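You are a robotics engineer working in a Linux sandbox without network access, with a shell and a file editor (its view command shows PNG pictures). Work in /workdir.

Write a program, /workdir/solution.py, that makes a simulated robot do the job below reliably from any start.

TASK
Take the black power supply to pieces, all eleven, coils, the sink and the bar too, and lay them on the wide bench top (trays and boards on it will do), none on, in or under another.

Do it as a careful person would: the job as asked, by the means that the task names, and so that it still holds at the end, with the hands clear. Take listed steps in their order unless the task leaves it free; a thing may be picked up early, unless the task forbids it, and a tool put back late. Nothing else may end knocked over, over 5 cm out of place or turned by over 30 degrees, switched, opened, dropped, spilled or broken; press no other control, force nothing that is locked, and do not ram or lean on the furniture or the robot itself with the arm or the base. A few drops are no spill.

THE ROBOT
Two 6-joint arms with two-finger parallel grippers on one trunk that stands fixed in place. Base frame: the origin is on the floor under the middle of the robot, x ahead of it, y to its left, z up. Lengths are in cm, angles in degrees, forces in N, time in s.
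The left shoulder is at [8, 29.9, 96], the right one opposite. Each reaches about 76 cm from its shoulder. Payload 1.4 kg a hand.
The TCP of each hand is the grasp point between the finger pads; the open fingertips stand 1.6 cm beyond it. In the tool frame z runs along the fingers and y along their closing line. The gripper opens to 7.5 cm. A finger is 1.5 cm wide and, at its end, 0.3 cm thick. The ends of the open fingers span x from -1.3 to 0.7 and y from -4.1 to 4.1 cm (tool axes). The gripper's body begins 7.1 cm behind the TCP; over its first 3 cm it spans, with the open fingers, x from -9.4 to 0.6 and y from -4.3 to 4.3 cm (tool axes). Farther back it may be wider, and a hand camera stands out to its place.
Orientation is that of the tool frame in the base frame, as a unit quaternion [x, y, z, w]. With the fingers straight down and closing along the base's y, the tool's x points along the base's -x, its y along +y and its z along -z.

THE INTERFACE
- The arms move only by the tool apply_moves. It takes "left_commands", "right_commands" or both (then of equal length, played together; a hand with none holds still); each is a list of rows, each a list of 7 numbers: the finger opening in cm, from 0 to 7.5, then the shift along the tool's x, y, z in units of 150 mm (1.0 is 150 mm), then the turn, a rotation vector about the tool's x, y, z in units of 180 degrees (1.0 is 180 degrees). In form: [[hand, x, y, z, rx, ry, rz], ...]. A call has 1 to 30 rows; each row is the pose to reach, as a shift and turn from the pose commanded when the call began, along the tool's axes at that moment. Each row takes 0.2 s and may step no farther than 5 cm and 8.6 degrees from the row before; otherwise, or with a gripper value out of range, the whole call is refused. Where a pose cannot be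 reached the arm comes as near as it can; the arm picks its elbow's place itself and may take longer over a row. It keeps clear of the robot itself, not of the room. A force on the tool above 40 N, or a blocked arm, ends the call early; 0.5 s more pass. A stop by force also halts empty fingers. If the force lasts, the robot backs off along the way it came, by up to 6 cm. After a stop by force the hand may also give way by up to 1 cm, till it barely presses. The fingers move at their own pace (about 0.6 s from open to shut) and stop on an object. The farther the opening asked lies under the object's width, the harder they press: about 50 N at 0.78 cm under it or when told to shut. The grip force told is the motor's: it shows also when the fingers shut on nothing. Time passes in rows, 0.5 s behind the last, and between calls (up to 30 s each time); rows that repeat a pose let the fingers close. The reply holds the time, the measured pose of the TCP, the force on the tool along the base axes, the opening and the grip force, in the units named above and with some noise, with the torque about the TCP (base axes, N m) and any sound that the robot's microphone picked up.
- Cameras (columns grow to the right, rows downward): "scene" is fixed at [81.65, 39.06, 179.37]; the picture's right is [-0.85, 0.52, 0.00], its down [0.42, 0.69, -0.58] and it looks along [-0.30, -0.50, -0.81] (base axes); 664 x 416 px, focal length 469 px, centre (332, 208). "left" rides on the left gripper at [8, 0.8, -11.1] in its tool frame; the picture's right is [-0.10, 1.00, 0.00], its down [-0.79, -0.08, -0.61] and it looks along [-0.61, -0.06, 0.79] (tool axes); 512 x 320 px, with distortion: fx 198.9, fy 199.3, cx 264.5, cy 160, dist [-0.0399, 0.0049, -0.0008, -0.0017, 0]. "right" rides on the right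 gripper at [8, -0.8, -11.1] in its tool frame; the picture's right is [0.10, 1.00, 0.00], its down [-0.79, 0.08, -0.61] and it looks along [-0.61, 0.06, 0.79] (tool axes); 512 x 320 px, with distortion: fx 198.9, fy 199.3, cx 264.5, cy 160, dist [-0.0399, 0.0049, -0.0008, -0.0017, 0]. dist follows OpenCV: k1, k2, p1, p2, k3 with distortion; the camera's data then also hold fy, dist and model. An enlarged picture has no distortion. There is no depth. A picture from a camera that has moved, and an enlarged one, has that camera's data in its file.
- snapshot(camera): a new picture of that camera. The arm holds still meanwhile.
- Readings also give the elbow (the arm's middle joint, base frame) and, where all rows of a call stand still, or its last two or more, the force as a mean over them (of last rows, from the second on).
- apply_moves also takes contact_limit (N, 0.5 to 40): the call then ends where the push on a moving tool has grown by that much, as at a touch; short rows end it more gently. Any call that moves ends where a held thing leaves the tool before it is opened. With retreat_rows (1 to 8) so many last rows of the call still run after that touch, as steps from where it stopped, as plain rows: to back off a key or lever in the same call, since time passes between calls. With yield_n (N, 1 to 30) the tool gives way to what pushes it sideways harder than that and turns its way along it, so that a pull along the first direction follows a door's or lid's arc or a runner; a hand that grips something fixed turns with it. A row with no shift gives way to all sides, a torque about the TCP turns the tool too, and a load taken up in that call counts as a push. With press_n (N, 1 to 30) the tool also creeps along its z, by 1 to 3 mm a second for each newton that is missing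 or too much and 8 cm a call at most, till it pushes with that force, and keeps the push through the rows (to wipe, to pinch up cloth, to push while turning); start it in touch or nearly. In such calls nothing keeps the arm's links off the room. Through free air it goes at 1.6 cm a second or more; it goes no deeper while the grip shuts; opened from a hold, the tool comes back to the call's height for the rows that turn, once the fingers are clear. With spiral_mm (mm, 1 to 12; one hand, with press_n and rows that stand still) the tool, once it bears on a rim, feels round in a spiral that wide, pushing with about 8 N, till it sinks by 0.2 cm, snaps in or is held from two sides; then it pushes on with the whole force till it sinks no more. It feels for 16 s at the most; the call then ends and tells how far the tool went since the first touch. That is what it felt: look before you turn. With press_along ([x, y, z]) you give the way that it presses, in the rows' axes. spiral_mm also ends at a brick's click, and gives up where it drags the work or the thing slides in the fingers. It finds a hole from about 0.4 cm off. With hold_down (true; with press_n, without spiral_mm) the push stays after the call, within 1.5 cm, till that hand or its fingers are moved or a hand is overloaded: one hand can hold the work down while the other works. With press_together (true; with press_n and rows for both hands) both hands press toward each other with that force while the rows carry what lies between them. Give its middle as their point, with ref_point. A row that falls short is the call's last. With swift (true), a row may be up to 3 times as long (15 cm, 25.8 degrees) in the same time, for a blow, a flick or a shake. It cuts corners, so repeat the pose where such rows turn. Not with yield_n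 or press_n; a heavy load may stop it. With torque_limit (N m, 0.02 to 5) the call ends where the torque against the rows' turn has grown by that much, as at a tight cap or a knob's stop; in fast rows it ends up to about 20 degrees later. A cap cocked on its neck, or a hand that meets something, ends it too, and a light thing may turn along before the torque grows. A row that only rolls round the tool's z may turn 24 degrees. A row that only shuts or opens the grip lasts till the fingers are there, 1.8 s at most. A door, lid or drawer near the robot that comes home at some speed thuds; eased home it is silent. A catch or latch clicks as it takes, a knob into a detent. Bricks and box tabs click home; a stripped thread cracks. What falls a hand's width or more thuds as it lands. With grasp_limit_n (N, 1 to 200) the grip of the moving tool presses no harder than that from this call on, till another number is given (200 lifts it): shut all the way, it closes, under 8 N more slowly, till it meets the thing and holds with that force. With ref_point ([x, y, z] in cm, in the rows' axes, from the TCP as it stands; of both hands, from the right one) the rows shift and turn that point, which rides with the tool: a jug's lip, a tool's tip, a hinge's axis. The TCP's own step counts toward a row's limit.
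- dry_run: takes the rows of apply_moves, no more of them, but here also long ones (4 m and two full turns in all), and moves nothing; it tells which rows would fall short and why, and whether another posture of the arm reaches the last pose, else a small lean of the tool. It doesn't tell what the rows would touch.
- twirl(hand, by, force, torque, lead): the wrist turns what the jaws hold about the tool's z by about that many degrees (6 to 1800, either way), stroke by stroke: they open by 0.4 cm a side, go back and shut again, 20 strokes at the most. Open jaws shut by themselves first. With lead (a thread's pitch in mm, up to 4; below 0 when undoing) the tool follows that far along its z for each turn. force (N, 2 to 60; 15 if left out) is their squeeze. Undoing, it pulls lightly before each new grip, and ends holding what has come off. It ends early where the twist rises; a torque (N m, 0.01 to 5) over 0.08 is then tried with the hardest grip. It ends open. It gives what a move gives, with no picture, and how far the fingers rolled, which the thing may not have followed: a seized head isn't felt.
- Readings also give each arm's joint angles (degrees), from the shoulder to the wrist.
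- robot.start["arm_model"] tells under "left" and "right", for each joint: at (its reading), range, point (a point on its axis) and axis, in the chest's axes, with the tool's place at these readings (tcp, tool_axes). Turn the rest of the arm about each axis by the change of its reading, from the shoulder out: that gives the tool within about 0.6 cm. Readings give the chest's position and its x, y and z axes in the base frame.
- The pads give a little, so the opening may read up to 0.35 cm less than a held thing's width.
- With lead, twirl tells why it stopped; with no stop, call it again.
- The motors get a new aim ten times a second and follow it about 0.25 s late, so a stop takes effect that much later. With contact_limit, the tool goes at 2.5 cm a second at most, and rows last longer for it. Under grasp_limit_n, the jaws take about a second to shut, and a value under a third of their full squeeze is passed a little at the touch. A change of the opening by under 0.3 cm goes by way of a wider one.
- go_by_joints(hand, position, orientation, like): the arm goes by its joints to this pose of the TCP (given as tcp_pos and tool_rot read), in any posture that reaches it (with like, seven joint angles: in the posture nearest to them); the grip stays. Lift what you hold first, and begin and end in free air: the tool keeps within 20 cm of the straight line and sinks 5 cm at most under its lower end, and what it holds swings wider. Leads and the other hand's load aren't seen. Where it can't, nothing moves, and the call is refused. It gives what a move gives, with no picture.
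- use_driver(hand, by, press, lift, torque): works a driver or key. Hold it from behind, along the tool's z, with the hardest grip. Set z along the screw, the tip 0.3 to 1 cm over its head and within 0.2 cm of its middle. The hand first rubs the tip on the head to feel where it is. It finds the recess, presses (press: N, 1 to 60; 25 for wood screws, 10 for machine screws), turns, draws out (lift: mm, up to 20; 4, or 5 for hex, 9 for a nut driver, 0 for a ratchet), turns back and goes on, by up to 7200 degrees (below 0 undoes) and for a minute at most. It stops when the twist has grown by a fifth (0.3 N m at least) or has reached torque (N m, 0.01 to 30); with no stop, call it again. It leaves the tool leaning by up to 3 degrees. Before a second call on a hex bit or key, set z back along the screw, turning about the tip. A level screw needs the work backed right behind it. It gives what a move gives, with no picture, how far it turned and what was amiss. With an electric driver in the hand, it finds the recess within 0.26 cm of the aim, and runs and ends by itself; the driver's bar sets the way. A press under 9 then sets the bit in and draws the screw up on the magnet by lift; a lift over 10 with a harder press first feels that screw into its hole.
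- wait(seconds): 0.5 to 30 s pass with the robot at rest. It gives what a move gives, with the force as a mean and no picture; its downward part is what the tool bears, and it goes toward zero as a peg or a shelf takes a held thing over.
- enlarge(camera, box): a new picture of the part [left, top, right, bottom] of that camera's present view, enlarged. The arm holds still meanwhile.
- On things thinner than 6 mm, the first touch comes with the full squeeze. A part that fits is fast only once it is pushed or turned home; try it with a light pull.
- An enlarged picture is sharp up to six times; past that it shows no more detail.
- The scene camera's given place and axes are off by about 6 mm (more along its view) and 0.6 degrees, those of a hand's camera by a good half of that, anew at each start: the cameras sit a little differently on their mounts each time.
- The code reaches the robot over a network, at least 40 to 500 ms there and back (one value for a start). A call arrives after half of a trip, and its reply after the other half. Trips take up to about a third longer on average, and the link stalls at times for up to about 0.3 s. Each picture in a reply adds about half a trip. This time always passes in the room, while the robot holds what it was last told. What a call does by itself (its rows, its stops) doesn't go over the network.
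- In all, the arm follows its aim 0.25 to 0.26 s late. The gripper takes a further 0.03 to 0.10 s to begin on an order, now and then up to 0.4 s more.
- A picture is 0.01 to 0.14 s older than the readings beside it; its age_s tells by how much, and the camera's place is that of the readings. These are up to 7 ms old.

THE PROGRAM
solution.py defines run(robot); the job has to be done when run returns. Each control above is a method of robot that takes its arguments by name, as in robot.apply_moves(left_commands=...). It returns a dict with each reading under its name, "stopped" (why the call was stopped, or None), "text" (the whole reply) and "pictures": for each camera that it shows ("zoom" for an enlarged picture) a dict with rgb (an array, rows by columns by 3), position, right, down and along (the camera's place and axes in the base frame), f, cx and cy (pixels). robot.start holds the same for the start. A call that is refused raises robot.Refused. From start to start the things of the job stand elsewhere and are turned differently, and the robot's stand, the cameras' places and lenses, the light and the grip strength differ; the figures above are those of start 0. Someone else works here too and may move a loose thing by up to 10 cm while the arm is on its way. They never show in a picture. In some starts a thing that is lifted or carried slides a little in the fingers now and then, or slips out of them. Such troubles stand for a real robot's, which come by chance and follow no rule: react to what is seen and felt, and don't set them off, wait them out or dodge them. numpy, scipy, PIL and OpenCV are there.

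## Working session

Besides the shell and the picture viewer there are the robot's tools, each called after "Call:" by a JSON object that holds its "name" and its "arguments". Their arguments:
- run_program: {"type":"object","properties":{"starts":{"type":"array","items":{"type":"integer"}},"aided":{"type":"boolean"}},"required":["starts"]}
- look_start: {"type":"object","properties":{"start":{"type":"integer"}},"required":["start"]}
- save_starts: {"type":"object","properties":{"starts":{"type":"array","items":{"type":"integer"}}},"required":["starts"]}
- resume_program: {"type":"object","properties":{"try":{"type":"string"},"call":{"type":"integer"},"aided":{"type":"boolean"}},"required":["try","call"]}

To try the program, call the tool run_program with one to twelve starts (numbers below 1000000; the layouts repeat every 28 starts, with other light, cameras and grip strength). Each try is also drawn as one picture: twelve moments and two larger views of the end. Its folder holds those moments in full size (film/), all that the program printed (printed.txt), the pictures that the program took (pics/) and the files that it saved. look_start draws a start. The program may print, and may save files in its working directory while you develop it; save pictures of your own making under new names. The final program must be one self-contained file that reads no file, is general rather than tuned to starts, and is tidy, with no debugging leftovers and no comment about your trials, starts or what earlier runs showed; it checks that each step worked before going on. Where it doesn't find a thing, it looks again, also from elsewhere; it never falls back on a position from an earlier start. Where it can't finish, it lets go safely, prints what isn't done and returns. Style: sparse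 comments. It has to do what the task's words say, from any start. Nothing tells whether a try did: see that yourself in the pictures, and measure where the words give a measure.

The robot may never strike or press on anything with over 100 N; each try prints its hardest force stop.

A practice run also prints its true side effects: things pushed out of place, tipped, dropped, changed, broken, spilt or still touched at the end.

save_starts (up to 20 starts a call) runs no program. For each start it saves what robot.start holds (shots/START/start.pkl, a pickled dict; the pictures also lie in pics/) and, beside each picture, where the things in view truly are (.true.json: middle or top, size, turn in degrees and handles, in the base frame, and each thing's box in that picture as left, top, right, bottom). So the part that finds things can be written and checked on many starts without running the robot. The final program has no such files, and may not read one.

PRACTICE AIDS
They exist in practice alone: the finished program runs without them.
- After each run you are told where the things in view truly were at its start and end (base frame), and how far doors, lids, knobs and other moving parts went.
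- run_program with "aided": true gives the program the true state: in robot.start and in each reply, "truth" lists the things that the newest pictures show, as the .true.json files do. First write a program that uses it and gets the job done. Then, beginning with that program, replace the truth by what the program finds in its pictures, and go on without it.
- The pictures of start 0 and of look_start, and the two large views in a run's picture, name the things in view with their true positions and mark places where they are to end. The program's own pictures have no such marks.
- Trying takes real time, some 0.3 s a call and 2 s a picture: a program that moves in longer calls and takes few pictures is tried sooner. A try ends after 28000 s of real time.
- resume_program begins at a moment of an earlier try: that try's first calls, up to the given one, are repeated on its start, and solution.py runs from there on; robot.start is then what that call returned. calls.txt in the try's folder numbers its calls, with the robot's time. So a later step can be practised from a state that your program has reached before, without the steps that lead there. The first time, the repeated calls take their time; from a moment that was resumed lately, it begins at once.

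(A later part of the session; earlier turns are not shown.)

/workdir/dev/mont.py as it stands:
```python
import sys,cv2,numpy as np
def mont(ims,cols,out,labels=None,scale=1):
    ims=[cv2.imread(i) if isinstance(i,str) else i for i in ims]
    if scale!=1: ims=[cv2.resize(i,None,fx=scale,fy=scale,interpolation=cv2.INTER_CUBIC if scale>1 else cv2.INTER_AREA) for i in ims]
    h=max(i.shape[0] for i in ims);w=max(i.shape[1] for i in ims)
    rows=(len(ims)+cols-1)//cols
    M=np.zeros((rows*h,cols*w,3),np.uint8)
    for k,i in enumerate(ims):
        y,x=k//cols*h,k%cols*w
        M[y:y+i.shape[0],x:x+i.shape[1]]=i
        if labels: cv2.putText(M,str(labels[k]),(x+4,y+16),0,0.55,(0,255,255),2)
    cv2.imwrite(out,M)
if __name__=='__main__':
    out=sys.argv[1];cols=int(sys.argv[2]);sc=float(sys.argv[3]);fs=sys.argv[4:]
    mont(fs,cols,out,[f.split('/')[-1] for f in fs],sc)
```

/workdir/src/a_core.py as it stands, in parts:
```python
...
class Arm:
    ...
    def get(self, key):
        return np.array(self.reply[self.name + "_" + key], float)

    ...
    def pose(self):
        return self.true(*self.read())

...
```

Call:
{"name": "run_program", "arguments": {"starts": [22,4,0,21,25,18,9,1,26,8,5,13], "aided": true}}

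```text
start 22: the program ran to its end; ended at 729 s after 460 calls; force stops 0; side effects: none; picture: runs/019_start22/film.png
truly, at the start (base frame, cm): wide bench top top [65.0, -12.0, 76.0], turned -90.0 degrees; black supply chassis middle [52.6, 10.7, 80.1], turned -100.0 degrees; dusty supply fan middle [47.7, 14.6, 80.2], turned -100.0 degrees; black supply hood middle [52.6, 10.7, 81.4], turned -100.0 degrees; brass hood screw middle [59.6, 14.5, 84.9], turned -100.0 degrees
truly, at the end (base frame, cm): wide bench top top [65.0, -12.0, 76.0], turned -90.0 degrees; black supply chassis middle [49.7, 12.1, 80.1], turned -102.0 degrees; supply circuit board middle [51.7, 11.7, 78.7], turned -102.0 degrees; comb heat sink middle [57.3, 38.0, 78.4], turned -108.0 degrees; dusty supply fan middle [50.8, 43.9, 80.0], turned -18.0 degrees; leaved steel core middle [67.1, 27.3, 78.5], turned -69.0 degrees; taped choke coil middle [59.1, 23.5, 77.8], turned -88.0 degrees; taped choke coil middle [59.6, 28.9, 77.8], turned -68.0 degrees; leaved steel bar middle [67.5, 34.0, 76.6], turned -79.0 degrees; black supply hood middle [58.1, -37.3, 81.1], turned 111.0 degrees; brass hood screw middle [61.0, 47.9, 76.7], turned -87.0 degrees
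truly, parts that move: scrap scale tare button slides from 0 (shut) to 2 (open) mm: -0 at the start, -0 to -0 on the way, -0 at the end; supply fan wheel turns from 0 (shut) to 360 (open) degrees: 0 at the start, 0 to 0 on the way, 0 at the end; dead supply fan wheel turns from 0 (shut) to 360 (open) degrees: 0 at the start, 0 to 0 on the way, 0 at the end; supply rocker switch turns from -11 (shut) to 11 (open) degrees: -11 at the start, -11 to -11 on the way, -11 at the end
52 -99.18]
[444 708] sight l score 0.58 share 0.64 surprise 24.2 [0.13 0.18 0.03]
[444 708] slide left ((2.5, -6.9, 7.6), 0, 0) [ 2.99 -2.2  -3.55]
[446 711] sight l score 0.50 share 0.73 surprise 22.4 [ 0.05  0.2  -0.01]
[453 719] TROUBLE the grip missed ['step:1272', 'take_out:1183', 'hold_down:975', 'arrange:958', 'close_on:911'] w 1.32 1.4
board: the grip missed
Not done: board
[460 729] end

start 4: the program ran to its end; ended at 618 s after 376 calls; force stops 0; side effects: none; picture: runs/019_start4/film.png
truly, at the start (base frame, cm): wide bench top top [45.0, -12.0, 76.0], turned -90.0 degrees; black supply chassis middle [34.6, 15.9, 80.1], turned -77.0 degrees; dusty supply fan middle [28.6, 17.6, 80.2], turned -77.0 degrees; black supply hood middle [34.6, 15.9, 81.4], turned -77.0 degrees; brass hood screw middle [39.5, 22.2, 84.9], turned -77.0 degrees; brass hood screw middle [29.7, 9.7, 84.9], turned -77.0 degrees; dust brush middle [55.0, 23.0, 76.8], turned -86.0 degrees; scrap scale tare button middle [55.4, 41.0, 77.9], slid to -0.0 (shut 0.0, open 0.2); thumb screw middle [59.2, 5.0, 84.9], turned -90.0 degrees; mended supply connector middle [62.5, 31.0, 76.5], turned 0.0 degrees; start bridge middle [62.5, 33.0, 76.5], turned 0.0 degrees; sleeved loom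 middle [63.9, 24.6, 76.8]; supply rocker switch middle [67.4, 21.6, 80.6], turned to -11.0 degrees (shut -11.0, open 11.0); supply fan wheel middle [69.3, 28.9, 80.3], turned to 0.0 degrees (shut 0.0, open 360.0); scrap scale middle [64.0, 46.5, 76.9], turned -90.0 degrees; sponge middle [64.4, 12.9, 77.6]
truly, at the end (base frame, cm): wide bench top top [45.0, -12.0, 76.0], turned -90.0 degrees; black supply chassis middle [40.9, 3.3, 80.1], turned -102.0 degrees; supply circuit board middle [30.2, 15.7, 77.9], turned -93.0 degrees; comb heat sink middle [33.0, 44.6, 78.4], turned -94.0 degrees; dusty supply fan middle [42.3, 44.4, 80.0], turned -24.0 degrees; leaved steel core middle [43.0, 35.8, 78.5], turned -94.0 degrees; taped choke coil middle [38.7, 38.5, 77.8], turned -34.0 degrees; black supply hood middle [36.5, -54.7, 81.1], turned 176.0 degrees; brass hood screw middle [43.3, 49.0, 77.1], turned 106.0 degrees; brass hood screw middle [36.0, 49.0, 77.1], turned -173.0 degrees; copper coil middle [55.2, -36.0, 77.8], turned -125.0 degrees; choke core middle [55.5, -34.7, 77.8], turned -125.0 degrees; copper coil middle [56.6, -33.9, 77.8], turned -125.0 degrees; copper coil middle [56.5, -42.9, 77.8], turned -70.0 degrees; choke core middle [56.5, -44.2, 77.8], turned -70.0 degrees; copper coil middle [57.3, -45.2, 77.8], turned -70.0 degrees
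truly, parts that move: scrap scale tare button slides from 0 (shut) to 2 (open) mm: -0 at the start, -0 to -0 on the way, -0 at the end; supply rocker switch turns from -11 (shut) to 11 (open) degrees: -11 at the start, -11 to -11 on the way, -11 at the end; supply fan wheel turns from 0 (shut) to 360 (open) degrees: 0 at the start, 0 to 0 on the way, 0 at the end
5 [ 0.1  -0.16  0.09]
[357 582] sight l score 0.39 share 0.61 surprise 27.2 [ 0.51 -0.45 -0.22]
[364 592] pull 2.58805062979971 0.23365684595852088 [  1.1  -1.5 -10.9] 3.59
[365 594] >> heard: pop
[365 594] pull 0.4211480794783995 3.5965556994045613 [-0.9  0.3 -1.4] 3.59
[369 604] lay board [29.   16.   78.97] turn 10.0
[371 611] down [ 0.05 -0.09  0.07] [-0.7 -1.3  3.7] 3.59
Done.
[376 618] end

start 0: the program ran to its end; ended at 840 s after 442 calls; force stops 1, the hardest at 40 N; side effects: none; picture: runs/019_start0/film.png
truly, at the start (base frame, cm): wide bench top top [55.0, -7.0, 76.0], turned -90.0 degrees; black supply chassis middle [49.2, 18.3, 80.1], turned -46.0 degrees; supply circuit board middle [50.6, 19.7, 78.7], turned -46.0 degrees; dusty supply fan middle [43.1, 16.6, 80.2], turned -46.0 degrees; black supply hood middle [49.2, 18.3, 81.4], turned -46.0 degrees; brass hood screw middle [50.1, 26.2, 84.9], turned -46.0 degrees; brass hood screw middle [48.2, 10.4, 84.9], turned -46.0 degrees; dust brush middle [65.0, 28.0, 76.8], turned -86.0 degrees; thumb screw middle [69.2, 10.0, 84.9], turned -90.0 degrees
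truly, at the end (base frame, cm): wide bench top top [55.0, -7.0, 76.0], turned -90.0 degrees; black supply chassis middle [44.8, 3.4, 80.1], turned -98.0 degrees; supply circuit board middle [46.8, 3.1, 78.7], turned -98.0 degrees; comb heat sink middle [54.7, 52.8, 78.4], turned -66.0 degrees; dusty supply fan middle [53.7, 45.5, 80.0], turned -36.0 degrees; leaved steel core middle [40.7, -0.3, 78.9], turned -98.0 degrees; taped choke coil middle [41.2, 46.0, 77.8], turned -16.0 degrees; taped choke coil middle [46.3, 41.1, 77.8], turned -26.0 degrees; black supply hood middle [46.9, -51.9, 81.1], turned 173.0 degrees; brass hood screw middle [43.2, 52.5, 77.1], turned 73.0 degrees; brass hood screw middle [48.1, 51.2, 77.1], turned 175.0 degrees; choke core middle [66.5, -39.2, 77.8], turned -70.0 degrees; copper coil middle [65.2, -31.0, 77.8], turned -125.0 degrees; copper coil middle [66.5, -37.9, 77.8], turned -70.0 degrees; choke core middle [65.6, -29.7, 77.8], turned -125.0 degrees; copper coil middle [67.3, -40.2, 77.8], turned -70.0 degrees
truly, parts that move: scrap scale tare button slides from 0 (shut) to 2 (open) mm: -0 at the start, -0 to -0 on the way, -0 at the end; supply rocker switch turns from -11 (shut) to 11 (open) degrees: -11 at the start, -11 to -11 on the way, -11 at the end
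0.06]
[426 809] sight r score 0.44 share 0.63 surprise 3.4 [ 0.29  0.02 -0.03]
[429 814] sight r score 0.44 share 0.53 surprise 0.5 [ 0.04  0.06 -0.01]
[435 826] held [-1.36  0.62  2.03] [-1.47  0.24  2.02] [-0.3  0.4  0.8]
[435 826] TROUBLE the supply is not held down ['step:1272', 'take_out:1183', 'hold_down:994'] w 7.53 0.0
core: the supply is not held down
Not done: core, board
[442 840] end

start 21: the program ran to its end; ended at 335 s after 223 calls; force stops 0; side effects: st board is still touched; picture: runs/019_start21/film.png
truly, at the start (base frame, cm): wide bench top top [60.0, -7.0, 76.0], turned -90.0 degrees; black supply chassis middle [56.0, 15.0, 80.1], turned -103.0 degrees; dusty supply fan middle [51.3, 19.2, 80.2], turned -103.0 degrees; black supply hood middle [56.0, 15.0, 81.4], turned -103.0 degrees; brass hood screw middle [63.1, 18.5, 84.9], turned -103.0 degrees; brass hood screw middle [48.8, 11.5, 84.9], turned -103.0 degrees
truly, at the end (base frame, cm): wide bench top top [60.0, -7.0, 76.0], turned -90.0 degrees; black supply chassis middle [48.7, 3.1, 80.1], turned -105.0 degrees; supply circuit board middle [50.6, 2.6, 78.7], turned -105.0 degrees; comb heat sink middle [49.5, -1.5, 79.4], turned -105.0 degrees; dusty supply fan middle [60.1, 43.7, 80.0], turned -23.0 degrees; leaved steel core middle [44.1, -0.2, 78.8], turned -105.0 degrees; taped choke coil middle [44.4, 1.0, 79.3], turned -105.0 degrees; taped choke coil middle [43.8, -1.4, 79.3], turned -105.0 degrees; leaved steel bar middle [44.1, -0.2, 81.9], turned -105.0 degrees; black supply hood middle [52.2, -52.2, 81.1], turned -176.0 degrees; brass hood screw middle [55.5, 51.1, 77.1], turned -51.0 degrees; brass hood screw middle [50.5,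 52.2, 77.1], turned 166.0 degrees; scrap scale tare button middle [70.4, 46.0, 77.9], slid to -0.0 (shut 0.0, open 0.2); dust brush middle [70.0, 28.0, 76.8], turned -86.0 degrees; pliers middle [75.4, -17.8, 76.8], turned -15.0 degrees; thumb screw middle [74.2, 10.0, 84.9], turned -90.0 degrees
truly, parts that move: supply rocker switch turns from -11 (shut) to 11 (open) degrees: -11 at the start, -11 to -11 on the way, -11 at the end; scrap scale tare button slides from 0 (shut) to 2 (open) mm: -0 at the start, -0 to -0 on the way, -0 at the end; supply fan wheel turns from 0 (shut) to 360 (open) degrees: 0 at the start, 0 to 0 on the way, 0 at the end
.04]
[205 308] >> heard: pop
[205 308] pull 0.9223937441783647 1.9018219576090303 [ 0.2 -0.4 -1.6] 2.4
[206 311] lay fan [54.   46.   83.51] turn 80.00000000000001
[208 319] >> stopped in row 3 (left hand): the held thing left the tool; the commanded pose is now the measured one
[208 319] TROUBLE the fan slipped ['step:1272', 'take_out:1200', 'lay:1068', 'check_hold:915'] w 0.0 0.0
[223 335] end

start 25: the program ran to its end; ended at 598 s after 393 calls; force stops 0; side effects: none; picture: runs/019_start25/film.png
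truly, at the start (base frame, cm): wide bench top top [60.0, -17.0, 76.0], turned -90.0 degrees; black supply chassis middle [54.0, 8.0, 80.1], turned -100.0 degrees; supply circuit board middle [56.0, 7.6, 78.7], turned -100.0 degrees; dusty supply fan middle [49.1, 11.9, 80.2], turned -100.0 degrees; black supply hood middle [54.0, 8.0, 81.4], turned -100.0 degrees; brass hood screw middle [61.0, 11.8, 84.9], turned -100.0 degrees; brass hood screw middle [47.0, 4.1, 84.9], turned -100.0 degrees
truly, at the end (base frame, cm): wide bench top top [60.0, -17.0, 76.0], turned -90.0 degrees; black supply chassis middle [47.1, 3.2, 80.1], turned -103.0 degrees; supply circuit board middle [49.5, 17.4, 77.9], turned 165.0 degrees; comb heat sink middle [61.4, 27.2, 78.4], turned -84.0 degrees; dusty supply fan middle [46.5, 40.1, 80.0], turned -64.0 degrees; leaved steel core middle [55.3, 24.2, 78.5], turned -64.0 degrees; taped choke coil middle [51.4, 30.2, 77.8], turned -54.0 degrees; taped choke coil middle [44.3, 32.5, 77.8], turned -94.0 degrees; leaved steel bar middle [55.4, 35.2, 76.6], turned -4.0 degrees; black supply hood middle [50.5, -46.4, 81.1], turned -174.0 degrees; brass hood screw middle [58.2, 42.3, 77.1], turned 44.0 degrees; brass hood screw middle [51.9, 42.7, 77.1], turned 156.0 degrees
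truly, parts that move: supply rocker switch turns from -11 (shut) to 11 (open) degrees: -11 at the start, -11 to -11 on the way, -11 at the end; scrap scale tare button slides from 0 (shut) to 2 (open) mm: -0 at the start, -0 to -0 on the way, -0 at the end; supply fan wheel turns from 0 (shut) to 360 (open) degrees: 0 at the start, 0 to 0 on the way, 0 at the end
-0.04]
[380 570] pull 2.606121434915053 0.2072112934427679 [ 1.7 -0.3 -9.4] 3.54
[381 572] pull 3.658364352646501 0.37816210324579913 [  1.5  -0.5 -13.1] 3.54
[382 574] >> heard: pop
[382 574] pull 1.2303342485050308 4.0013517050699505 [-0.3  0.7 -2.1] 3.54
[386 584] lay board [49.   18.   79.17] turn -89.99999999999999
[388 590] down [ 0.24 -0.03  0.02] [-0.4  0.7 -0.6] 3.54
Done.
[393 598] end

start 18: the program ran to its end; ended at 834 s after 497 calls; force stops 0; side effects: none; picture: runs/019_start18/film.png
truly, at the start (base frame, cm): wide bench top top [65.0, 3.0, 76.0], turned -90.0 degrees; black supply chassis middle [53.8, 22.9, 80.1], turned -72.0 degrees; supply circuit board middle [55.7, 23.5, 78.7], turned -72.0 degrees; dusty supply fan middle [47.7, 24.0, 80.2], turned -72.0 degrees; black supply hood middle [53.8, 22.9, 81.4], turned -72.0 degrees; brass hood screw middle [58.2, 29.5, 84.9], turned -72.0 degrees; brass hood screw middle [49.5, 16.2, 84.9], turned -72.0 degrees
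truly, at the end (base frame, cm): wide bench top top [65.0, 3.0, 76.0], turned -90.0 degrees; black supply chassis middle [50.0, 16.9, 80.1], turned -97.0 degrees; supply circuit board middle [52.0, 16.7, 78.7], turned -97.0 degrees; comb heat sink middle [49.3, 51.3, 78.4], turned -37.0 degrees; dusty supply fan middle [54.6, 55.1, 80.0], turned -16.0 degrees; leaved steel core middle [63.9, 41.0, 78.5], turned -77.0 degrees; taped choke coil middle [58.0, 44.2, 77.8], turned -6.0 degrees; leaved steel bar middle [62.2, 46.9, 76.6], turned -57.0 degrees; black supply hood middle [58.1, -19.8, 81.1], turned -118.0 degrees; brass hood screw middle [50.3, 63.8, 77.1], turned -30.0 degrees; brass hood screw middle [48.8, 58.6, 76.7], turned -157.0 degrees
truly, parts that move: supply rocker switch turns from -11 (shut) to 11 (open) degrees: -11 at the start, -11 to -11 on the way, -11 at the end; scrap scale tare button slides from 0 (shut) to 2 (open) mm: -0 at the start, -0 to -0 on the way, -0 at the end; supply fan wheel turns from 0 (shut) to 360 (open) degrees: 0 at the start, 0 to 0 on the way, 0 at the end
39 -93.1 ]
[481 813] sight l score 0.60 share 0.67 surprise 31.9 [0.08 0.22 0.11]
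[481 813] slide left ((2.5, -6.9, 7.6), 0, 0) [ 1.66 -3.39 -5.61]
[483 816] sight l score 0.62 share 0.58 surprise 1.1 [ 0.07  0.04 -0.03]
[490 824] TROUBLE the grip missed ['step:1272', 'take_out:1183', 'hold_down:975', 'arrange:958', 'close_on:911'] w 1.28 1.43
board: the grip missed
Not done: board
[497 834] end

start 9: the program ran to its end; ended at 813 s after 484 calls; force stops 0; side effects: none; picture: runs/019_start9/film.png
truly, at the start (base frame, cm): wide bench top top [60.0, -2.0, 76.0], turned -90.0 degrees; black supply chassis middle [52.4, 22.4, 80.1], turned -116.0 degrees; dusty supply fan middle [48.8, 27.5, 80.2], turned -116.0 degrees; black supply hood middle [52.4, 22.4, 81.4], turned -116.0 degrees; brass hood screw middle [60.2, 24.1, 84.9], turned -116.0 degrees; brass hood screw middle [44.7, 20.7, 84.9], turned -116.0 degrees
truly, at the end (base frame, cm): wide bench top top [60.0, -2.0, 76.0], turned -90.0 degrees; black supply chassis middle [48.1, 3.9, 80.1], turned -103.0 degrees; supply circuit board middle [45.7, 21.8, 77.9], turned -85.0 degrees; dusty supply fan middle [50.3, 52.4, 80.0], turned -47.0 degrees; taped choke coil middle [58.2, 43.5, 77.8], turned -26.0 degrees; black supply hood middle [51.4, -45.3, 81.1], turned -177.0 degrees; brass hood screw middle [56.4, 52.6, 77.1], turned -56.0 degrees; brass hood screw middle [44.3, 55.7, 77.1], turned 172.0 degrees
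truly, parts that move: scrap scale tare button slides from 0 (shut) to 2 (open) mm: -0 at the start, -0 to -0 on the way, -0 at the end; supply rocker switch turns from -11 (shut) to 11 (open) degrees: -11 at the start, -11 to -11 on the way, -11 at the end; supply fan wheel turns from 0 (shut) to 360 (open) degrees: 0 at the start, 0 to 0 on the way, 0 at the end
.25]
[471 783] pull 2.6106061965150076 0.200609047492307 [  0.6   1.2 -10.6] 3.56
[472 785] pull 3.684469082408569 0.33550463911652173 [  1.3  -0.2 -11.6] 3.56
[473 787] >> heard: pop
[473 787] pull 1.2478399293549955 3.965287975429419 [-1.5  0.7 -2.4] 3.56
[477 798] lay board [46.   22.   78.99] turn 20.000000000000004
[479 806] down [-0.09  0.05  0.07] [-0.2 -0.6  2.7] 3.56
Done.
[484 813] end

start 1: the program ran to its end; ended at 779 s after 438 calls; force stops 0; side effects: none; picture: runs/019_start1/film.png
truly, at the start (base frame, cm): wide bench top top [45.0, -7.0, 76.0], turned -90.0 degrees; black supply chassis middle [43.9, 5.4, 80.1], turned -91.0 degrees; dusty supply fan middle [38.5, 8.5, 80.2], turned -91.0 degrees; black supply hood middle [43.9, 5.4, 81.4], turned -91.0 degrees; brass hood screw middle [50.2, 10.2, 84.9], turned -91.0 degrees; brass hood screw middle [37.6, 0.6, 84.9], turned -91.0 degrees; thumb screw middle [59.2, 10.0, 84.9], turned -90.0 degrees; pliers middle [60.4, -17.8, 76.8], turned -15.0 degrees; choke core middle [55.6, -29.7, 77.8], turned -125.0 degrees; dust brush middle [55.0, 28.0, 76.8], turned -86.0 degrees; copper coil middle [56.6, -28.9, 77.8], turned -125.0 degrees; copper coil middle [55.2, -31.0, 77.8], turned -125.0 degrees; supply hood middle [65.0, 5.0, 80.4], turned -90.0 degrees; sponge middle [64.0, 17.0, 77.6]; copper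 coil middle [56.5, -37.9, 77.8], turned -70.0 degrees; choke core middle [56.5, -39.2, 77.8], turned -70.0 degrees
truly, at the end (base frame, cm): wide bench top top [45.0, -7.0, 76.0], turned -90.0 degrees; black supply chassis middle [38.2, 2.0, 80.1], turned -105.0 degrees; supply circuit board middle [40.1, 1.5, 78.7], turned -105.0 degrees; dusty supply fan middle [46.6, 45.1, 80.0], turned -26.0 degrees; leaved steel core middle [47.0, 33.5, 78.5], turned -56.0 degrees; black supply hood middle [39.6, -55.6, 81.1], turned 174.0 degrees; brass hood screw middle [41.0, 49.7, 77.1], turned 65.0 degrees; brass hood screw middle [35.8, 51.1, 77.1], turned 165.0 degrees; copper coil middle [55.2, -31.0, 77.8], turned -125.0 degrees; choke core middle [56.5, -39.2, 77.8], turned -70.0 degrees; copper coil middle [56.5, -37.9, 77.8], turned -70.0 degrees; choke core middle [55.6, -29.7, 77.8], turned -125.0 degrees; copper coil middle [57.3, -40.2, 77.8], turned -70.0 degrees; copper coil middle [56.6, -28.9, 77.8], turned -125.0 degrees; scrap scale tare button middle [55.4, 46.0, 77.9], slid to -0.0 (shut 0.0, open 0.2); steel yoke middle [59.4, -38.1, 77.8], turned -70.0 degrees
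truly, parts that move: scrap scale tare button slides from 0 (shut) to 2 (open) mm: -0 at the start, -0 to -0 on the way, -0 at the end; supply fan wheel turns from 0 (shut) to 360 (open) degrees: 0 at the start, 0 to 0 on the way, 0 at the end; supply rocker switch turns from -11 (shut) to 11 (open) degrees: -11 at the start, -11 to -11 on the way, -11 at the end
[430 767] >> right hand out of reach, approached as far as the arm can: row 1 (row 1: the arm would meet the robot's body; short by 0.6 cm and 2.0 degrees)
[430 767] held [ 2.38 -1.24  2.95] [ 2.38 -1.22  2.96] [-0.1 -0.3  0.6]
[430 767] TROUBLE the supply is not held down ['step:1272', 'take_out:1183', 'hold_down:994'] w 7.47 0.01
board: the supply is not held down
Not done: board
[438 779] end

start 26: the program ran to its end; ended at 266 s after 144 calls; force stops 0; side effects: none; picture: runs/019_start26/film.png
truly, at the start (base frame, cm): wide bench top top [45.0, -7.0, 76.0], turned -90.0 degrees; black supply chassis middle [37.7, 15.7, 80.1], turned -88.0 degrees; dusty supply fan middle [32.1, 18.5, 80.2], turned -88.0 degrees; black supply hood middle [37.7, 15.7, 81.4], turned -88.0 degrees; brass hood screw middle [43.7, 21.0, 84.9], turned -88.0 degrees; brass hood screw middle [31.7, 10.5, 84.9], turned -88.0 degrees; dust brush middle [55.0, 28.0, 76.8], turned -86.0 degrees; thumb screw middle [59.2, 10.0, 84.9], turned -90.0 degrees; sponge middle [64.5, 18.0, 77.6]; sleeved loom middle [63.9, 29.6, 76.8]; scrap scale tare button middle [55.4, 46.0, 77.9], slid to -0.0 (shut 0.0, open 0.2); supply rocker switch middle [67.4, 26.6, 80.6], turned to -11.0 degrees (shut -11.0, open 11.0); mended supply connector middle [62.5, 36.0, 76.5], turned 0.0 degrees; supply hood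 middle [65.0, 5.0, 80.4], turned -90.0 degrees; start bridge middle [62.5, 38.0, 76.5], turned 0.0 degrees; dead supply board middle [64.5, 5.0, 79.2], turned -90.0 degrees
truly, at the end (base frame, cm): wide bench top top [45.0, -7.0, 76.0], turned -90.0 degrees; black supply chassis middle [41.3, 2.8, 80.1], turned -104.0 degrees; dusty supply fan middle [36.6, 7.1, 80.2], turned -104.0 degrees; black supply hood middle [41.3, 2.8, 81.4], turned -104.0 degrees; brass hood screw middle [48.5, 6.2, 84.9], turned -104.0 degrees; brass hood screw middle [34.0, -0.5, 84.9], turned -104.0 degrees; scrap scale tare button middle [55.4, 46.0, 77.9], slid to -0.0 (shut 0.0, open 0.2); copper coil middle [55.2, -31.0, 77.8], turned -125.0 degrees; choke core middle [56.5, -39.2, 77.8], turned -70.0 degrees; dust brush middle [55.0, 28.0, 76.8], turned -86.0 degrees; copper coil middle [56.5, -37.9, 77.8], turned -70.0 degrees; choke core middle [55.6, -29.7, 77.8], turned -125.0 degrees; copper coil middle [57.3, -40.2, 77.8], turned -70.0 degrees; copper coil middle [56.6, -28.9, 77.8], turned -125.0 degrees; steel yoke middle [58.1, -31.5, 77.8], turned -125.0 degrees; steel yoke middle [59.4, -38.1, 77.8], turned -70.0 degrees
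truly, parts that move: scrap scale tare button slides from 0 (shut) to 2 (open) mm: -0 at the start, -0 to -0 on the way, -0 at the end; supply rocker switch turns from -11 (shut) to 11 (open) degrees: -11 at the start, -11 to -11 on the way, -11 at the end
 [-0.05  0.13 -0.01]
[132 244] strokes 15 -140.58504417500728 74.41495582499272
[134 247] sight l score 0.32 share 0.93 surprise 12.1 [0.02 0.22 0.02]
[139 256] TROUBLE something is in the hand's way ['step:1268', 'unscrew:1115', 'descend:906'] w 3.18 7.5
far screw: something is in the hand's way
Not done: far screw, near screw, hood, fan, bar, sink, coils, second coil, core, board
[144 266] end

start 8: the program ran to its end; ended at 426 s after 238 calls; force stops 0; side effects: none; picture: runs/019_start8/film.png
truly, at the start (base frame, cm): wide bench top top [60.0, -2.0, 76.0], turned -90.0 degrees; black supply chassis middle [50.9, 13.9, 80.1], turned -40.0 degrees; supply circuit board middle [52.1, 15.4, 78.7], turned -40.0 degrees; dusty supply fan middle [45.0, 11.6, 80.2], turned -40.0 degrees; black supply hood middle [50.9, 13.9, 81.4], turned -40.0 degrees; brass hood screw middle [51.0, 21.8, 84.9], turned -40.0 degrees; brass hood screw middle [50.7, 5.9, 84.9], turned -40.0 degrees
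truly, at the end (base frame, cm): wide bench top top [60.0, -2.0, 76.0], turned -90.0 degrees; black supply chassis middle [49.5, 2.7, 80.1], turned -104.0 degrees; supply circuit board middle [51.4, 2.2, 78.7], turned -104.0 degrees; comb heat sink middle [50.4, -1.9, 79.4], turned -104.0 degrees; dusty supply fan middle [48.2, 45.4, 77.2], turned -4.0 degrees; leaved steel core middle [45.0, -0.6, 78.8], turned -104.0 degrees; taped choke coil middle [45.3, 0.6, 79.3], turned -104.0 degrees; taped choke coil middle [44.7, -1.8, 79.3], turned -104.0 degrees; leaved steel bar middle [45.0, -0.6, 81.9], turned -104.0 degrees; black supply hood middle [51.8, -55.5, 81.1], turned 175.0 degrees; brass hood screw middle [55.8, 50.1, 77.1], turned -49.0 degrees; brass hood screw middle [48.8, 55.5, 77.1], turned 177.0 degrees; pliers middle [75.4, -12.8, 76.8], turned -15.0 degrees; scrap scale tare button middle [70.4, 51.0, 77.9], slid to -0.0 (shut 0.0, open 0.2); choke core middle [70.6, -24.7, 77.8], turned -125.0 degrees; copper coil middle [71.6, -23.9, 77.8], turned -125.0 degrees
truly, parts that move: supply rocker switch turns from -11 (shut) to 11 (open) degrees: -11 at the start, -11 to -11 on the way, -11 at the end; supply fan wheel turns from 0 (shut) to 360 (open) degrees: 0 at the start, 0 to 0 on the way, 0 at the end; scrap scale tare button slides from 0 (shut) to 2 (open) mm: -0 at the start, -0 to -0 on the way, -0 at the end
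1 0.05]
[220 392] >> heard: pop
[220 392] pull 0.9211597164040626 1.904700521771403 [ 0.6  0.2 -0.8] 2.41
[221 395] lay fan [46.  52.  83.5] turn 90.00000000000001
[223 404] >> stopped in row 2 (left hand): the held thing left the tool; the commanded pose is now the measured one
[223 404] TROUBLE the fan slipped ['step:1272', 'take_out:1200', 'lay:1068', 'check_hold:915'] w 0.0 0.0
[238 426] end

start 5: the program ran to its end; ended at 701 s after 357 calls; force stops 0; side effects: none; picture: runs/019_start5/film.png
truly, at the start (base frame, cm): wide bench top top [50.0, -12.0, 76.0], turned -90.0 degrees; black supply chassis middle [40.2, 12.9, 80.1], turned -94.0 degrees; supply circuit board middle [42.2, 12.8, 78.7], turned -94.0 degrees; dusty supply fan middle [34.9, 16.3, 80.2], turned -94.0 degrees; black supply hood middle [40.2, 12.9, 81.4], turned -94.0 degrees; brass hood screw middle [46.7, 17.4, 84.9], turned -94.0 degrees; brass hood screw middle [33.6, 8.4, 84.9], turned -94.0 degrees; dust brush middle [60.0, 23.0, 76.8], turned -86.0 degrees; scrap scale tare button middle [60.4, 41.0, 77.9], slid to -0.0 (shut 0.0, open 0.2); thumb screw middle [64.2, 5.0, 84.9], turned -90.0 degrees; mended supply connector middle [67.5, 31.0, 76.5], turned 0.0 degrees; start bridge middle [67.5, 33.0, 76.5], turned 0.0 degrees; sleeved loom middle [68.9, 24.6, 76.8]; supply rocker switch middle [72.4, 21.6, 80.6], turned to -11.0 degrees (shut -11.0, open 11.0)
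truly, at the end (base frame, cm): wide bench top top [50.0, -12.0, 76.0], turned -90.0 degrees; black supply chassis middle [39.3, 2.0, 80.1], turned -106.0 degrees; supply circuit board middle [35.9, 20.7, 77.9], turned -86.0 degrees; dusty supply fan middle [35.5, 47.9, 80.0], turned -7.0 degrees; black supply hood middle [42.0, -55.7, 81.1], turned 173.0 degrees; brass hood screw middle [47.5, 49.1, 77.1], turned 63.0 degrees; brass hood screw middle [42.6, 49.1, 77.1], turned 174.0 degrees; copper coil middle [60.2, -36.0, 77.8], turned -125.0 degrees; choke core middle [60.5, -34.7, 77.8], turned -125.0 degrees; scrap scale tare button middle [60.4, 41.0, 77.9], slid to -0.0 (shut 0.0, open 0.2); choke core middle [61.5, -44.2, 77.8], turned -70.0 degrees; copper coil middle [61.5, -42.9, 77.8], turned -70.0 degrees; copper coil middle [61.6, -33.9, 77.8], turned -125.0 degrees; copper coil middle [62.3, -45.2, 77.8], turned -70.0 degrees; steel yoke middle [63.1, -36.5, 77.8], turned -125.0 degrees; dust brush middle [60.0, 23.0, 76.8], turned -86.0 degrees
truly, parts that move: scrap scale tare button slides from 0 (shut) to 2 (open) mm: -0 at the start, -0 to -0 on the way, -0 at the end; supply rocker switch turns from -11 (shut) to 11 (open) degrees: -11 at the start, -11 to -11 on the way, -11 at the end; supply fan wheel turns from 0 (shut) to 360 (open) degrees: 0 at the start, 0 to 0 on the way, 0 at the end
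5
[345 672] >> heard: pop
[345 672] pull 1.5148451968031083 3.688765492373463 [ 0.1 -0.4 -2.6] 3.55
[346 675] >> right hand out of reach, approached as far as the arm can: row 13 (row 13: the arm would meet the robot's body; short by 0.4 cm and 0.0 degrees)
[350 684] lay board [36.   21.   79.08] turn 20.000000000000007
[352 692] down [-0.05 -0.03  0.27] [-0.5 -0.6  6.1] 3.55
Done.
[357 701] end

start 13: the program ran to its end; ended at 605 s after 337 calls; force stops 0; side effects: none; picture: runs/019_start13/film.png
truly, at the start (base frame, cm): wide bench top top [55.0, -2.0, 76.0], turned -90.0 degrees; black supply chassis middle [46.1, 5.3, 80.1], turned -69.0 degrees; supply circuit board middle [48.0, 6.0, 78.7], turned -69.0 degrees; dusty supply fan middle [39.9, 6.2, 80.2], turned -69.0 degrees; black supply hood middle [46.1, 5.3, 81.4], turned -69.0 degrees; brass hood screw middle [50.2, 12.2, 84.9], turned -69.0 degrees; brass hood screw middle [42.1, -1.5, 84.9], turned -69.0 degrees; thumb screw middle [69.2, 15.0, 84.9], turned -90.0 degrees; choke core middle [65.6, -24.7, 77.8], turned -125.0 degrees; copper coil middle [65.2, -26.0, 77.8], turned -125.0 degrees; copper coil middle [66.6, -23.9, 77.8], turned -125.0 degrees
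truly, at the end (base frame, cm): wide bench top top [55.0, -2.0, 76.0], turned -90.0 degrees; black supply chassis middle [43.2, 4.6, 80.1], turned -101.0 degrees; supply circuit board middle [45.6, 19.0, 77.9], turned 168.0 degrees; taped choke coil middle [46.6, 39.7, 77.8], turned -53.0 degrees; black supply hood middle [49.4, -53.3, 81.1], turned -174.0 degrees; brass hood screw middle [44.6, 54.9, 77.1], turned 79.0 degrees; brass hood screw middle [49.5, 53.8, 77.1], turned 177.0 degrees; dust brush middle [65.0, 33.0, 76.8], turned -86.0 degrees; choke core middle [66.5, -34.2, 77.8], turned -70.0 degrees; copper coil middle [66.5, -32.9, 77.8], turned -70.0 degrees; copper coil middle [65.2, -26.0, 77.8], turned -125.0 degrees; copper coil middle [67.3, -35.2, 77.8], turned -70.0 degrees; choke core middle [65.6, -24.7, 77.8], turned -125.0 degrees; scrap scale tare button middle [65.4, 51.0, 77.9], slid to -0.0 (shut 0.0, open 0.2)
truly, parts that move: scrap scale tare button slides from 0 (shut) to 2 (open) mm: -0 at the start, -0 to -0 on the way, -0 at the end; supply fan wheel turns from 0 (shut) to 360 (open) degrees: 0 at the start, 0 to 0 on the way, 0 at the end; supply rocker switch turns from -11 (shut) to 11 (open) degrees: -11 at the start, -11 to -11 on the way, -11 at the end
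.   0.13]
[318 564] sight l score 0.44 share 0.54 surprise 25.0 [ 0.51 -0.11 -0.04]
[325 576] pull 2.5825616025930174 0.21801837146530545 [  0.4   0.1 -12.5] 3.56
[326 578] >> heard: pop
[326 578] pull 2.717374750871329 1.2609986521415522 [ 1.1 -0.4 -3.3] 3.56
[330 589] lay board [45.   19.   79.06] turn -89.99999999999999
[332 596] down [ 0.19 -0.03  0.15] [0.3 0.3 2.3] 3.56
Done.
[337 604] end
```

```bash
cd /workdir && cat > dev/tr.sh <<'EOF'
#!/bin/bash
# troubles and notable messages of a run
for d in runs/$1_*; do echo "-- ${d#runs/} $(grep -E '^Done|^Not done' $d/printed.txt | cut -c1-50)"; grep -E "TROUBLE|>>|Error" $d/printed.txt | grep -vE "heard: pop(, pop)?$" | sed -E "s/\['step:[0-9]+', //; s/; the commanded pose.*//; s/'//g; s/, approached as far as the arm can: row [0-9]+//; s/ \(1 is at the shoulder\)//; s/TROUBLE/!/; s/the force on the tool changed by as much as was asked/contact/" | cut -c1-${2:-130} | head -${3:-14}; done
EOF
dev/tr.sh 019 125 7
```

```text
-- 019_start0 Not done: core, board
[292 535] >> stopped in row 6 (right hand): the force on the tool passed its limit at 40 N (the readings are from after the s
[292 535] ! the core does not come loose take_out:1191, pull:1179] w 3.57 0.01
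[314 580] ! the supply is not held down take_out:1183, hold_down:994] w 7.46 0.0
[332 618] ! the supply is not held down take_out:1183, hold_down:994] w 7.46 0.0
[350 656] ! the supply is not held down take_out:1183, hold_down:994] w 7.46 0.0
[368 693] ! the supply is not held down take_out:1183, hold_down:994] w 7.46 0.0
[399 751] ! the supply is not held down take_out:1183, hold_down:994] w 7.53 0.0
-- 019_start1 Not done: board
[295 541] >> right hand out of reach (row 1: the arm would meet the robots body; short by 1.2 cm and 0.0 degrees)
[296 542] >> right hand out of reach (row 1: the arm would meet the robots body; short by 1.6 cm and 2.0 degrees)
[297 543] >> right hand out of reach (row 1: the arm would meet the robots body; short by 1.4 cm and 2.0 degrees)
[298 544] >> right hand out of reach (row 1: the arm would meet the robots body; short by 1.5 cm and 2.0 degrees)
[299 545] >> right hand out of reach (row 1: the arm would meet the robots body; short by 0.4 cm and 0.0 degrees)
[300 546] >> right hand out of reach (row 2: the arm would meet the robots body; short by 0.5 cm and 2.0 degrees)
[300 546] ! the supply is not held down take_out:1183, hold_down:994] w 7.47 0.02
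-- 019_start13 Done.
-- 019_start18 Not done: board
[250 409] ! something is in the hands way take_out:1187, descend:906] w 2.45 0.0
[350 610] >> stopped in row 26 (right hand): the arm was blocked (hand on something outside)
[368 636] ! the board does not come loose take_out:1191, pull:1179] w 3.57 0.02
[387 667] ! the grip missed take_out:1183, hold_down:975, arrange:958, close_on:911] w 1.3 0.02
[404 690] ! the grip missed take_out:1183, hold_down:975, arrange:958, close_on:911] w 1.25 1.39
[421 724] >> stopped in row 26 (right hand): the arm was blocked (hand on something outside)
[439 750] ! the board does not come loose take_out:1191, pull:1179] w 3.55 0.02
-- 019_start21 
[208 319] >> stopped in row 3 (left hand): the held thing left the tool
[208 319] ! the fan slipped take_out:1200, lay:1068, check_hold:915] w 0.0 0.0
-- 019_start22 Not done: board
[322 541] >> stopped in row 23 (right hand): the arm was blocked (hand on something outside)
[339 564] ! the board does not come loose take_out:1191, pull:1179] w 3.56 0.0
[358 594] ! the grip missed take_out:1183, hold_down:975, arrange:958, close_on:911] w 1.27 0.0
[375 616] ! the grip missed take_out:1183, hold_down:975, arrange:958, close_on:911] w 1.26 1.4
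[390 636] ! the grip missed take_out:1183, hold_down:975, arrange:958, close_on:911] w 1.32 1.4
[406 657] ! the grip missed take_out:1183, hold_down:975, arrange:958, close_on:911] w 1.29 1.4
[421 677] ! the grip missed take_out:1183, hold_down:975, arrange:958, close_on:911] w 1.28 1.4
-- 019_start25 Done.
[197 282] ! the grip missed take_out:1183, hold_down:975, arrange:958, close_on:911] w 1.29 1.88
[212 302] ! the grip missed take_out:1183, hold_down:975, arrange:958, close_on:911] w 1.27 1.88
-- 019_start26 Not done: far screw, near screw, hood, fan, bar, s
[41 70] ! something is in the hands way unscrew:1115, descend:906] w 3.24 7.5
[55 98] ! something is in the hands way unscrew:1115, descend:906] w 3.19 7.5
[69 124] ! something is in the hands way unscrew:1115, descend:906] w 3.17 7.5
[83 151] ! something is in the hands way unscrew:1115, descend:906] w 3.17 7.5
[97 177] ! something is in the hands way unscrew:1115, descend:906] w 3.16 7.5
[111 204] ! something is in the hands way unscrew:1115, descend:906] w 3.25 7.5
[125 230] ! something is in the hands way unscrew:1115, descend:906] w 3.22 7.5
-- 019_start4 Done.
[42 54] ! something is in the hands way unscrew:1115, descend:906] w 3.16 7.5
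[56 75] ! something is in the hands way unscrew:1115, descend:906] w 3.2 7.5
[70 96] ! something is in the hands way unscrew:1115, descend:906] w 3.19 7.5
[84 117] ! something is in the hands way unscrew:1115, descend:906] w 3.25 7.5
-- 019_start5 Done.
[283 561] >> right hand out of reach (row 7: the arm would meet the robots body; short by 1.2 cm and 0.0 degrees)
[288 570] >> right hand out of reach (row 13: the arm would meet the robots body; short by 0.3 cm and 1.0 degrees)
[294 577] ! the supply has moved take_out:1186, hover:898] w 4.76 0.03
[296 583] >> right hand out of reach (row 1: the arm would meet the robots body; short by 0.6 cm and 0.0 degrees)
[297 584] >> right hand out of reach (row 1: the arm would meet the robots body; short by 1.3 cm and 0.0 degrees)
[324 638] >> right hand out of reach (row 7: the arm would meet the robots body; short by 1.0 cm and 0.0 degrees)
[346 675] >> right hand out of reach (row 13: the arm would meet the robots body; short by 0.4 cm and 0.0 degrees)
-- 019_start8 
[223 404] >> stopped in row 2 (left hand): the held thing left the tool
[223 404] ! the fan slipped take_out:1200, lay:1068, check_hold:915] w 0.0 0.0
-- 019_start9 Done.
[323 551] >> stopped in row 20 (right hand): the arm was blocked (hand on something outside)
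[340 576] ! the board does not come loose take_out:1191, pull:1179] w 3.57 0.0
[358 605] ! the grip missed take_out:1183, hold_down:975, arrange:958, close_on:911] w 1.29 0.0
[375 628] ! the grip missed take_out:1183, hold_down:975, arrange:958, close_on:911] w 1.26 1.38
[405 678] >> stopped in row 19 (right hand): the arm was blocked (hand on something outside)
[423 704] ! the board does not come loose take_out:1191, pull:1179] w 3.57 0.0
```

```bash
cd /workdir && cat > dev/seg.sh <<'EOF'
#!/bin/bash
# seg.sh RUN from to : printed lines between two call numbers
awk -v a=$2 -v b=$3 '/^\[[0-9]+ /{n=substr($1,2)+0} n>=a&&n<=b' runs/$1/printed.txt | sed -E 's/([0-9]\.[0-9]{2})[0-9]+/\1/g' | cut -c1-${4:-170}
EOF
chmod +x dev/seg.sh; cat > dev/truth.py <<'EOF'
import sys,pickle,numpy as np
# truth.py RUN name-part from to
d=pickle.load(open(f'/workdir/runs/{sys.argv[1]}/log.pkl','rb'));last=None
for i,e in enumerate(d):
    if int(sys.argv[3])<=e['n']<=int(sys.argv[4]):
        T=e['truth'];T=T.get('things',[]) if isinstance(T,dict) else T or []
        l=[(t['name'].split()[-1],t['centre'],t.get('yaw'),t.get('tilt')) for t in T if any(k in t['name'] for k in sys.argv[2].split(','))]
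        if l and l!=last: print(i,e['n'],e['tag'],l);last=l
EOF
dev/seg.sh 019_start0 276 296 260; python3 dev/truth.py 019_start0 "steel bar,steel core,black supply chassis" 220 320; echo; python3 dev/truth.py 019_start21 "dusty" 190 230; python3 dev/truth.py 019_start8 "dusty" 210 240; sed -n 204,209p runs/019_start21/calls.txt; echo; dev/seg.sh 019_start22 314 340
```

```text
[276 510] down [ 0.09  0.11 -0.09] [0.1 0.3 2.3] 3.51
[278 513] ===== core [  43.84    2.54 -106.14]
[282 519] sight l score 0.56 share 0.61 surprise 1.7 [-0.01  0.06  0.13]
[284 521] sight l score 0.53 share 0.60 surprise 5.0 [-0.1  -0.04  0.11]
[291 533] pull 2.46 0.34 [  1.2   0.2 -10.3] 3.57
[292 535] >> heard: pop
[292 535] >> stopped in row 6 (right hand): the force on the tool passed its limit at 40 N (the readings are from after the stop); the commanded pose is now the measured one
[292 535] pull 0.29 0.97 [-0.1  0.7 -1.4] 3.57
[292 535] TROUBLE the core does not come loose ['step:1272', 'take_out:1191', 'pull:1179'] w 3.57 0.01
core: the core does not come loose
30 228 survey [('chassis', [44.2, 2.5, 80.1], -106.0, 0), ('core', [39.5, -0.6, 78.8], -106.0, 0), ('bar', [38.6, 52.8, 76.6], -86.0, 0)]
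31 230 sight [('chassis', [44.2, 2.5, 80.1], -106.0, 0), ('core', [39.5, -0.6, 78.8], -106.0, 0)]
33 247 survey [('chassis', [44.2, 2.5, 80.1], -106.0, 0), ('core', [39.5, -0.6, 78.8], -106.0, 0), ('bar', [38.6, 52.8, 76.6], -86.0, 0)]
34 249 sight [('chassis', [44.2, 2.5, 80.1], -106.0, 0), ('core', [39.5, -0.6, 78.8], -106.0, 0)]
36 264 locate [('chassis', [44.2, 2.5, 80.1], -106.0, 0), ('bar', [38.6, 52.8, 76.6], -86.0, 0)]
38 280 survey [('chassis', [44.2, 2.6, 80.1], -106.0, 0), ('core', [39.5, -0.6, 78.8], -106.0, 0), ('bar', [38.6, 52.8, 76.6], -86.0, 0)]
39 282 sight [('chassis', [44.2, 2.6, 80.1], -106.0, 0), ('core', [39.5, -0.6, 78.8], -106.0, 0)]
41 302 sight [('chassis', [43.5, 3.0, 80.1], -105.0, 0), ('core', [38.9, -0.1, 78.9], -105.0, 0)]
44 320 sight [('chassis', [43.7, 3.3, 80.1], -103.0, 0), ('core', [39.3, -0.1, 78.9], -103.0, 0)]

25 194 survey [('fan', [44.1, 7.4, 80.2], -105.0, 0)]
28 213 stray [('fan', [60.1, 43.7, 80.0], -23.0, 0)]
25 210 sight [('fan', [44.8, 6.9, 80.2], -104.0, 0)]
27 228 stray [('fan', [48.2, 45.4, 77.2], -4.0, 90)]
204 305.7 s apply_moves
205 308.5 s apply_moves
206 310.9 s apply_moves
207 317.6 s apply_moves
208 318.8 s apply_moves
209 319.8 s apply_moves

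[316 529] sight r score 0.55 share 0.60 surprise 12.5 [ 0.12 -0.3  -0.03]
[322 541] >> stopped in row 23 (right hand): the arm was blocked (hand on something outside); the commanded pose is now the measured one
[322 541] held [-0.11  0.02  0.33] [-0.34  0.07  0.71] [ 0.6  0.  -0.8]
[326 545] sight l score 0.51 share 0.57 surprise 7.5 [-0.07  0.01  0.15]
[328 547] sight l score 0.48 share 0.64 surprise 34.3 [ 0.58 -0.45 -0.17]
[335 557] pull 2.26 0.58 [ 0.4 -0.1 -7.9] 3.56
[336 559] pull 3.29 0.76 [ 1.3 -0.1 -8.6] 3.56
[337 561] pull 3.74 1.52 [ -2.9   1.6 -10.4] 3.56
[338 562] pull 4.14 2.34 [ 1.6 -0.4 -9.8] 3.56
[339 564] pull 4.36 3.33 [  1.6   1.6 -11.8] 3.56
[339 564] TROUBLE the board does not come loose ['step:1272', 'take_out:1191', 'pull:1179'] w 3.56 0.0
board: the board does not come loose
```

```bash
cd /workdir && python3 - <<'EOF'
import sys;sys.path.insert(0,'/workdir/dev')
from mont import *;import pickle
ims=[];lab=[]
for r,idx in (('019_start21',(27,31,32,33)),('019_start8',(26,30,31,32))):
    d=pickle.load(open(f'/workdir/runs/{r}/log.pkl','rb'));print([(i,e['tag'],e['n']) for i,e in enumerate(d)][24:])
    for i in idx:
        if i<len(d): ims.append(d[i]['pic']['rgb'][...,::-1].copy());lab.append(f'{r} {i}')
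mont(ims,4,'/workdir/viz/a.png',lab,.75)
EOF
```

```text
[(24, 'sight', 188), (25, 'survey', 194), (26, 'sight', 196), (27, 'sight', 198), (28, 'stray', 213), (29, 'stray', 215), (30, 'stray', 217), (31, 'stray', 219), (32, 'stray', 221), (33, 'stray', 223)]
[(24, 'survey', 208), (25, 'sight', 210), (26, 'sight', 212), (27, 'stray', 228), (28, 'stray', 230), (29, 'stray', 232), (30, 'stray', 234), (31, 'stray', 236), (32, 'stray', 238)]
```

View /workdir/viz/a.png

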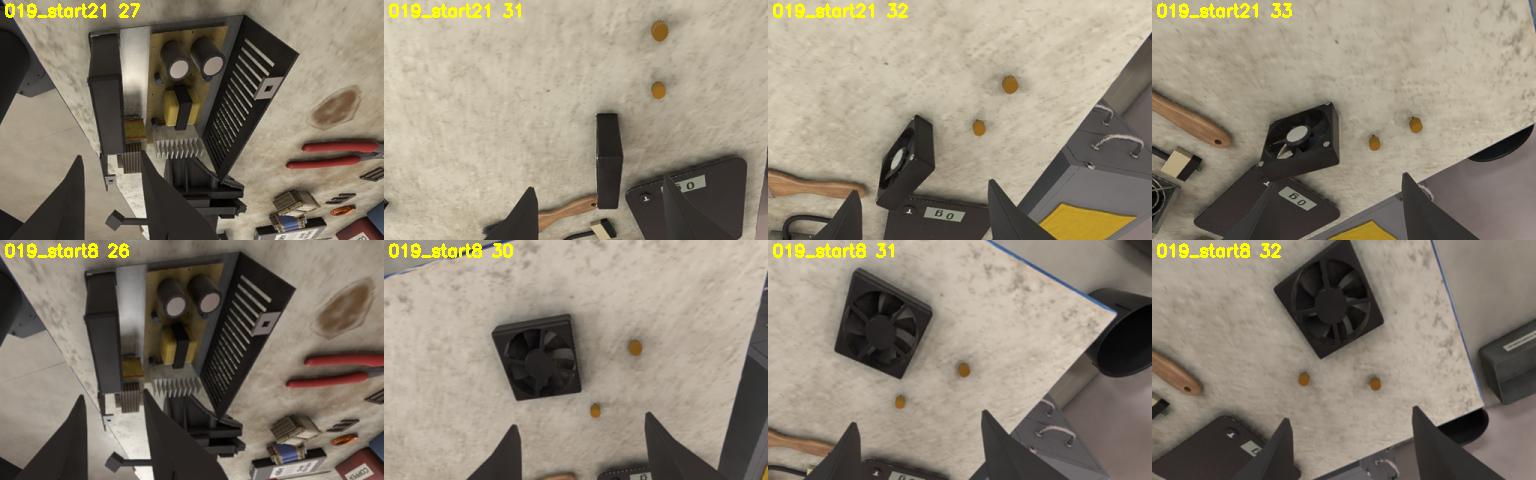

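```bash
cd /workdir && ls runs/019_start21/pics | sed -n '1,8p' | tr '\n' ' '; ls runs/019_start21/pics | wc -l; ls runs/019_start21/*.pkl runs/019_start8/*.pkl | tr '\n' ' '; dev/seg.sh 019_start21 196 209; dev/seg.sh 019_start8 210 224; grep -h "down\|lay fan" runs/019_*/printed.txt | grep -A1 "lay fan" | grep down | cut -c1-80
```

```text
000_left.json 000_left.png 000_right.json 000_right.png 000_scene.json 000_scene.png 002_zoom.json 002_zoom.png 78
runs/019_start21/log.pkl runs/019_start21/state_149.pkl runs/019_start21/state_18.pkl runs/019_start21/state_180.pkl runs/019_start21/state_208.pkl runs/019_start21/state_223.pkl runs/019_start21/state_97.pkl runs/019_start8/log.pkl runs/019_start8/state_110.pkl runs/019_start8/state_16.pkl runs/019_start8/state_162.pkl runs/019_start8/state_194.pkl runs/019_start8/state_223.pkl runs/019_start8/state_238.pkl [196 296] sight l score 0.59 share 0.62 surprise 9.3 [-0.16  0.04  0.26]
[198 299] sight l score 0.62 share 0.64 surprise 4.2 [-0.06  0.23  0.04]
[205 308] >> heard: pop
[205 308] pull 0.92 1.90 [ 0.2 -0.4 -1.6] 2.4
[206 311] lay fan [54.   46.   83.51] turn 80.00
[208 319] >> stopped in row 3 (left hand): the held thing left the tool; the commanded pose is now the measured one
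[208 319] TROUBLE the fan slipped ['step:1272', 'take_out:1200', 'lay:1068', 'check_hold:915'] w 0.0 0.0
[210 375] sight l score 0.53 share 0.58 surprise 11.5 [-0.13  0.    0.29]
[212 379] sight l score 0.60 share 0.61 surprise 2.0 [0.04 0.11 0.05]
[220 392] >> heard: pop
[220 392] pull 0.92 1.90 [ 0.6  0.2 -0.8] 2.41
[221 395] lay fan [46.  52.  83.5] turn 90.00
[223 404] >> stopped in row 2 (left hand): the held thing left the tool; the commanded pose is now the measured one
[223 404] TROUBLE the fan slipped ['step:1272', 'take_out:1200', 'lay:1068', 'check_hold:915'] w 0.0 0.0
[205 366] down [-0.08  0.07  0.2 ] [3.5 1.6 3.6] 2.42
[191 337] down [-0.04  0.05 -0.01] [-0.1  0.7  2.7] 2.4
[205 347] down [0.01 0.03 0.07] [ 0.3 -0.3  3.3] 2.38
[220 362] down [0.16 0.18 0.03] [ 0.2 -0.5  0.3] 2.39
[92 127] down [-0.21 -0.01 -0.46] [0.4 0.1 0. ] 1.17
[206 322] down [ 0.2  -0.08  1.5 ] [ 0.1 -0.3  5. ] 2.33
[209 332] down [-0.02 -0.09  1.42] [-0.5 -0.1  7.1] 2.33
[246 358] down [-0.02  0.03 -0.1 ] [-0.2 -0.4  1.8] 2.4
[246 388] down [-0.09 -0.06  0.13] [1.3 0.3 3.7] 2.41
[184 352] down [0.23 0.18 0.67] [ 1.  -0.7  3.2] 2.39
[99 145] down [0.06 0.11 0.01] [-0.7 -1.1  0.7] 1.14
[213 344] down [0.04 0.11 0.08] [ 0.8 -0.1  1.8] 2.39
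```

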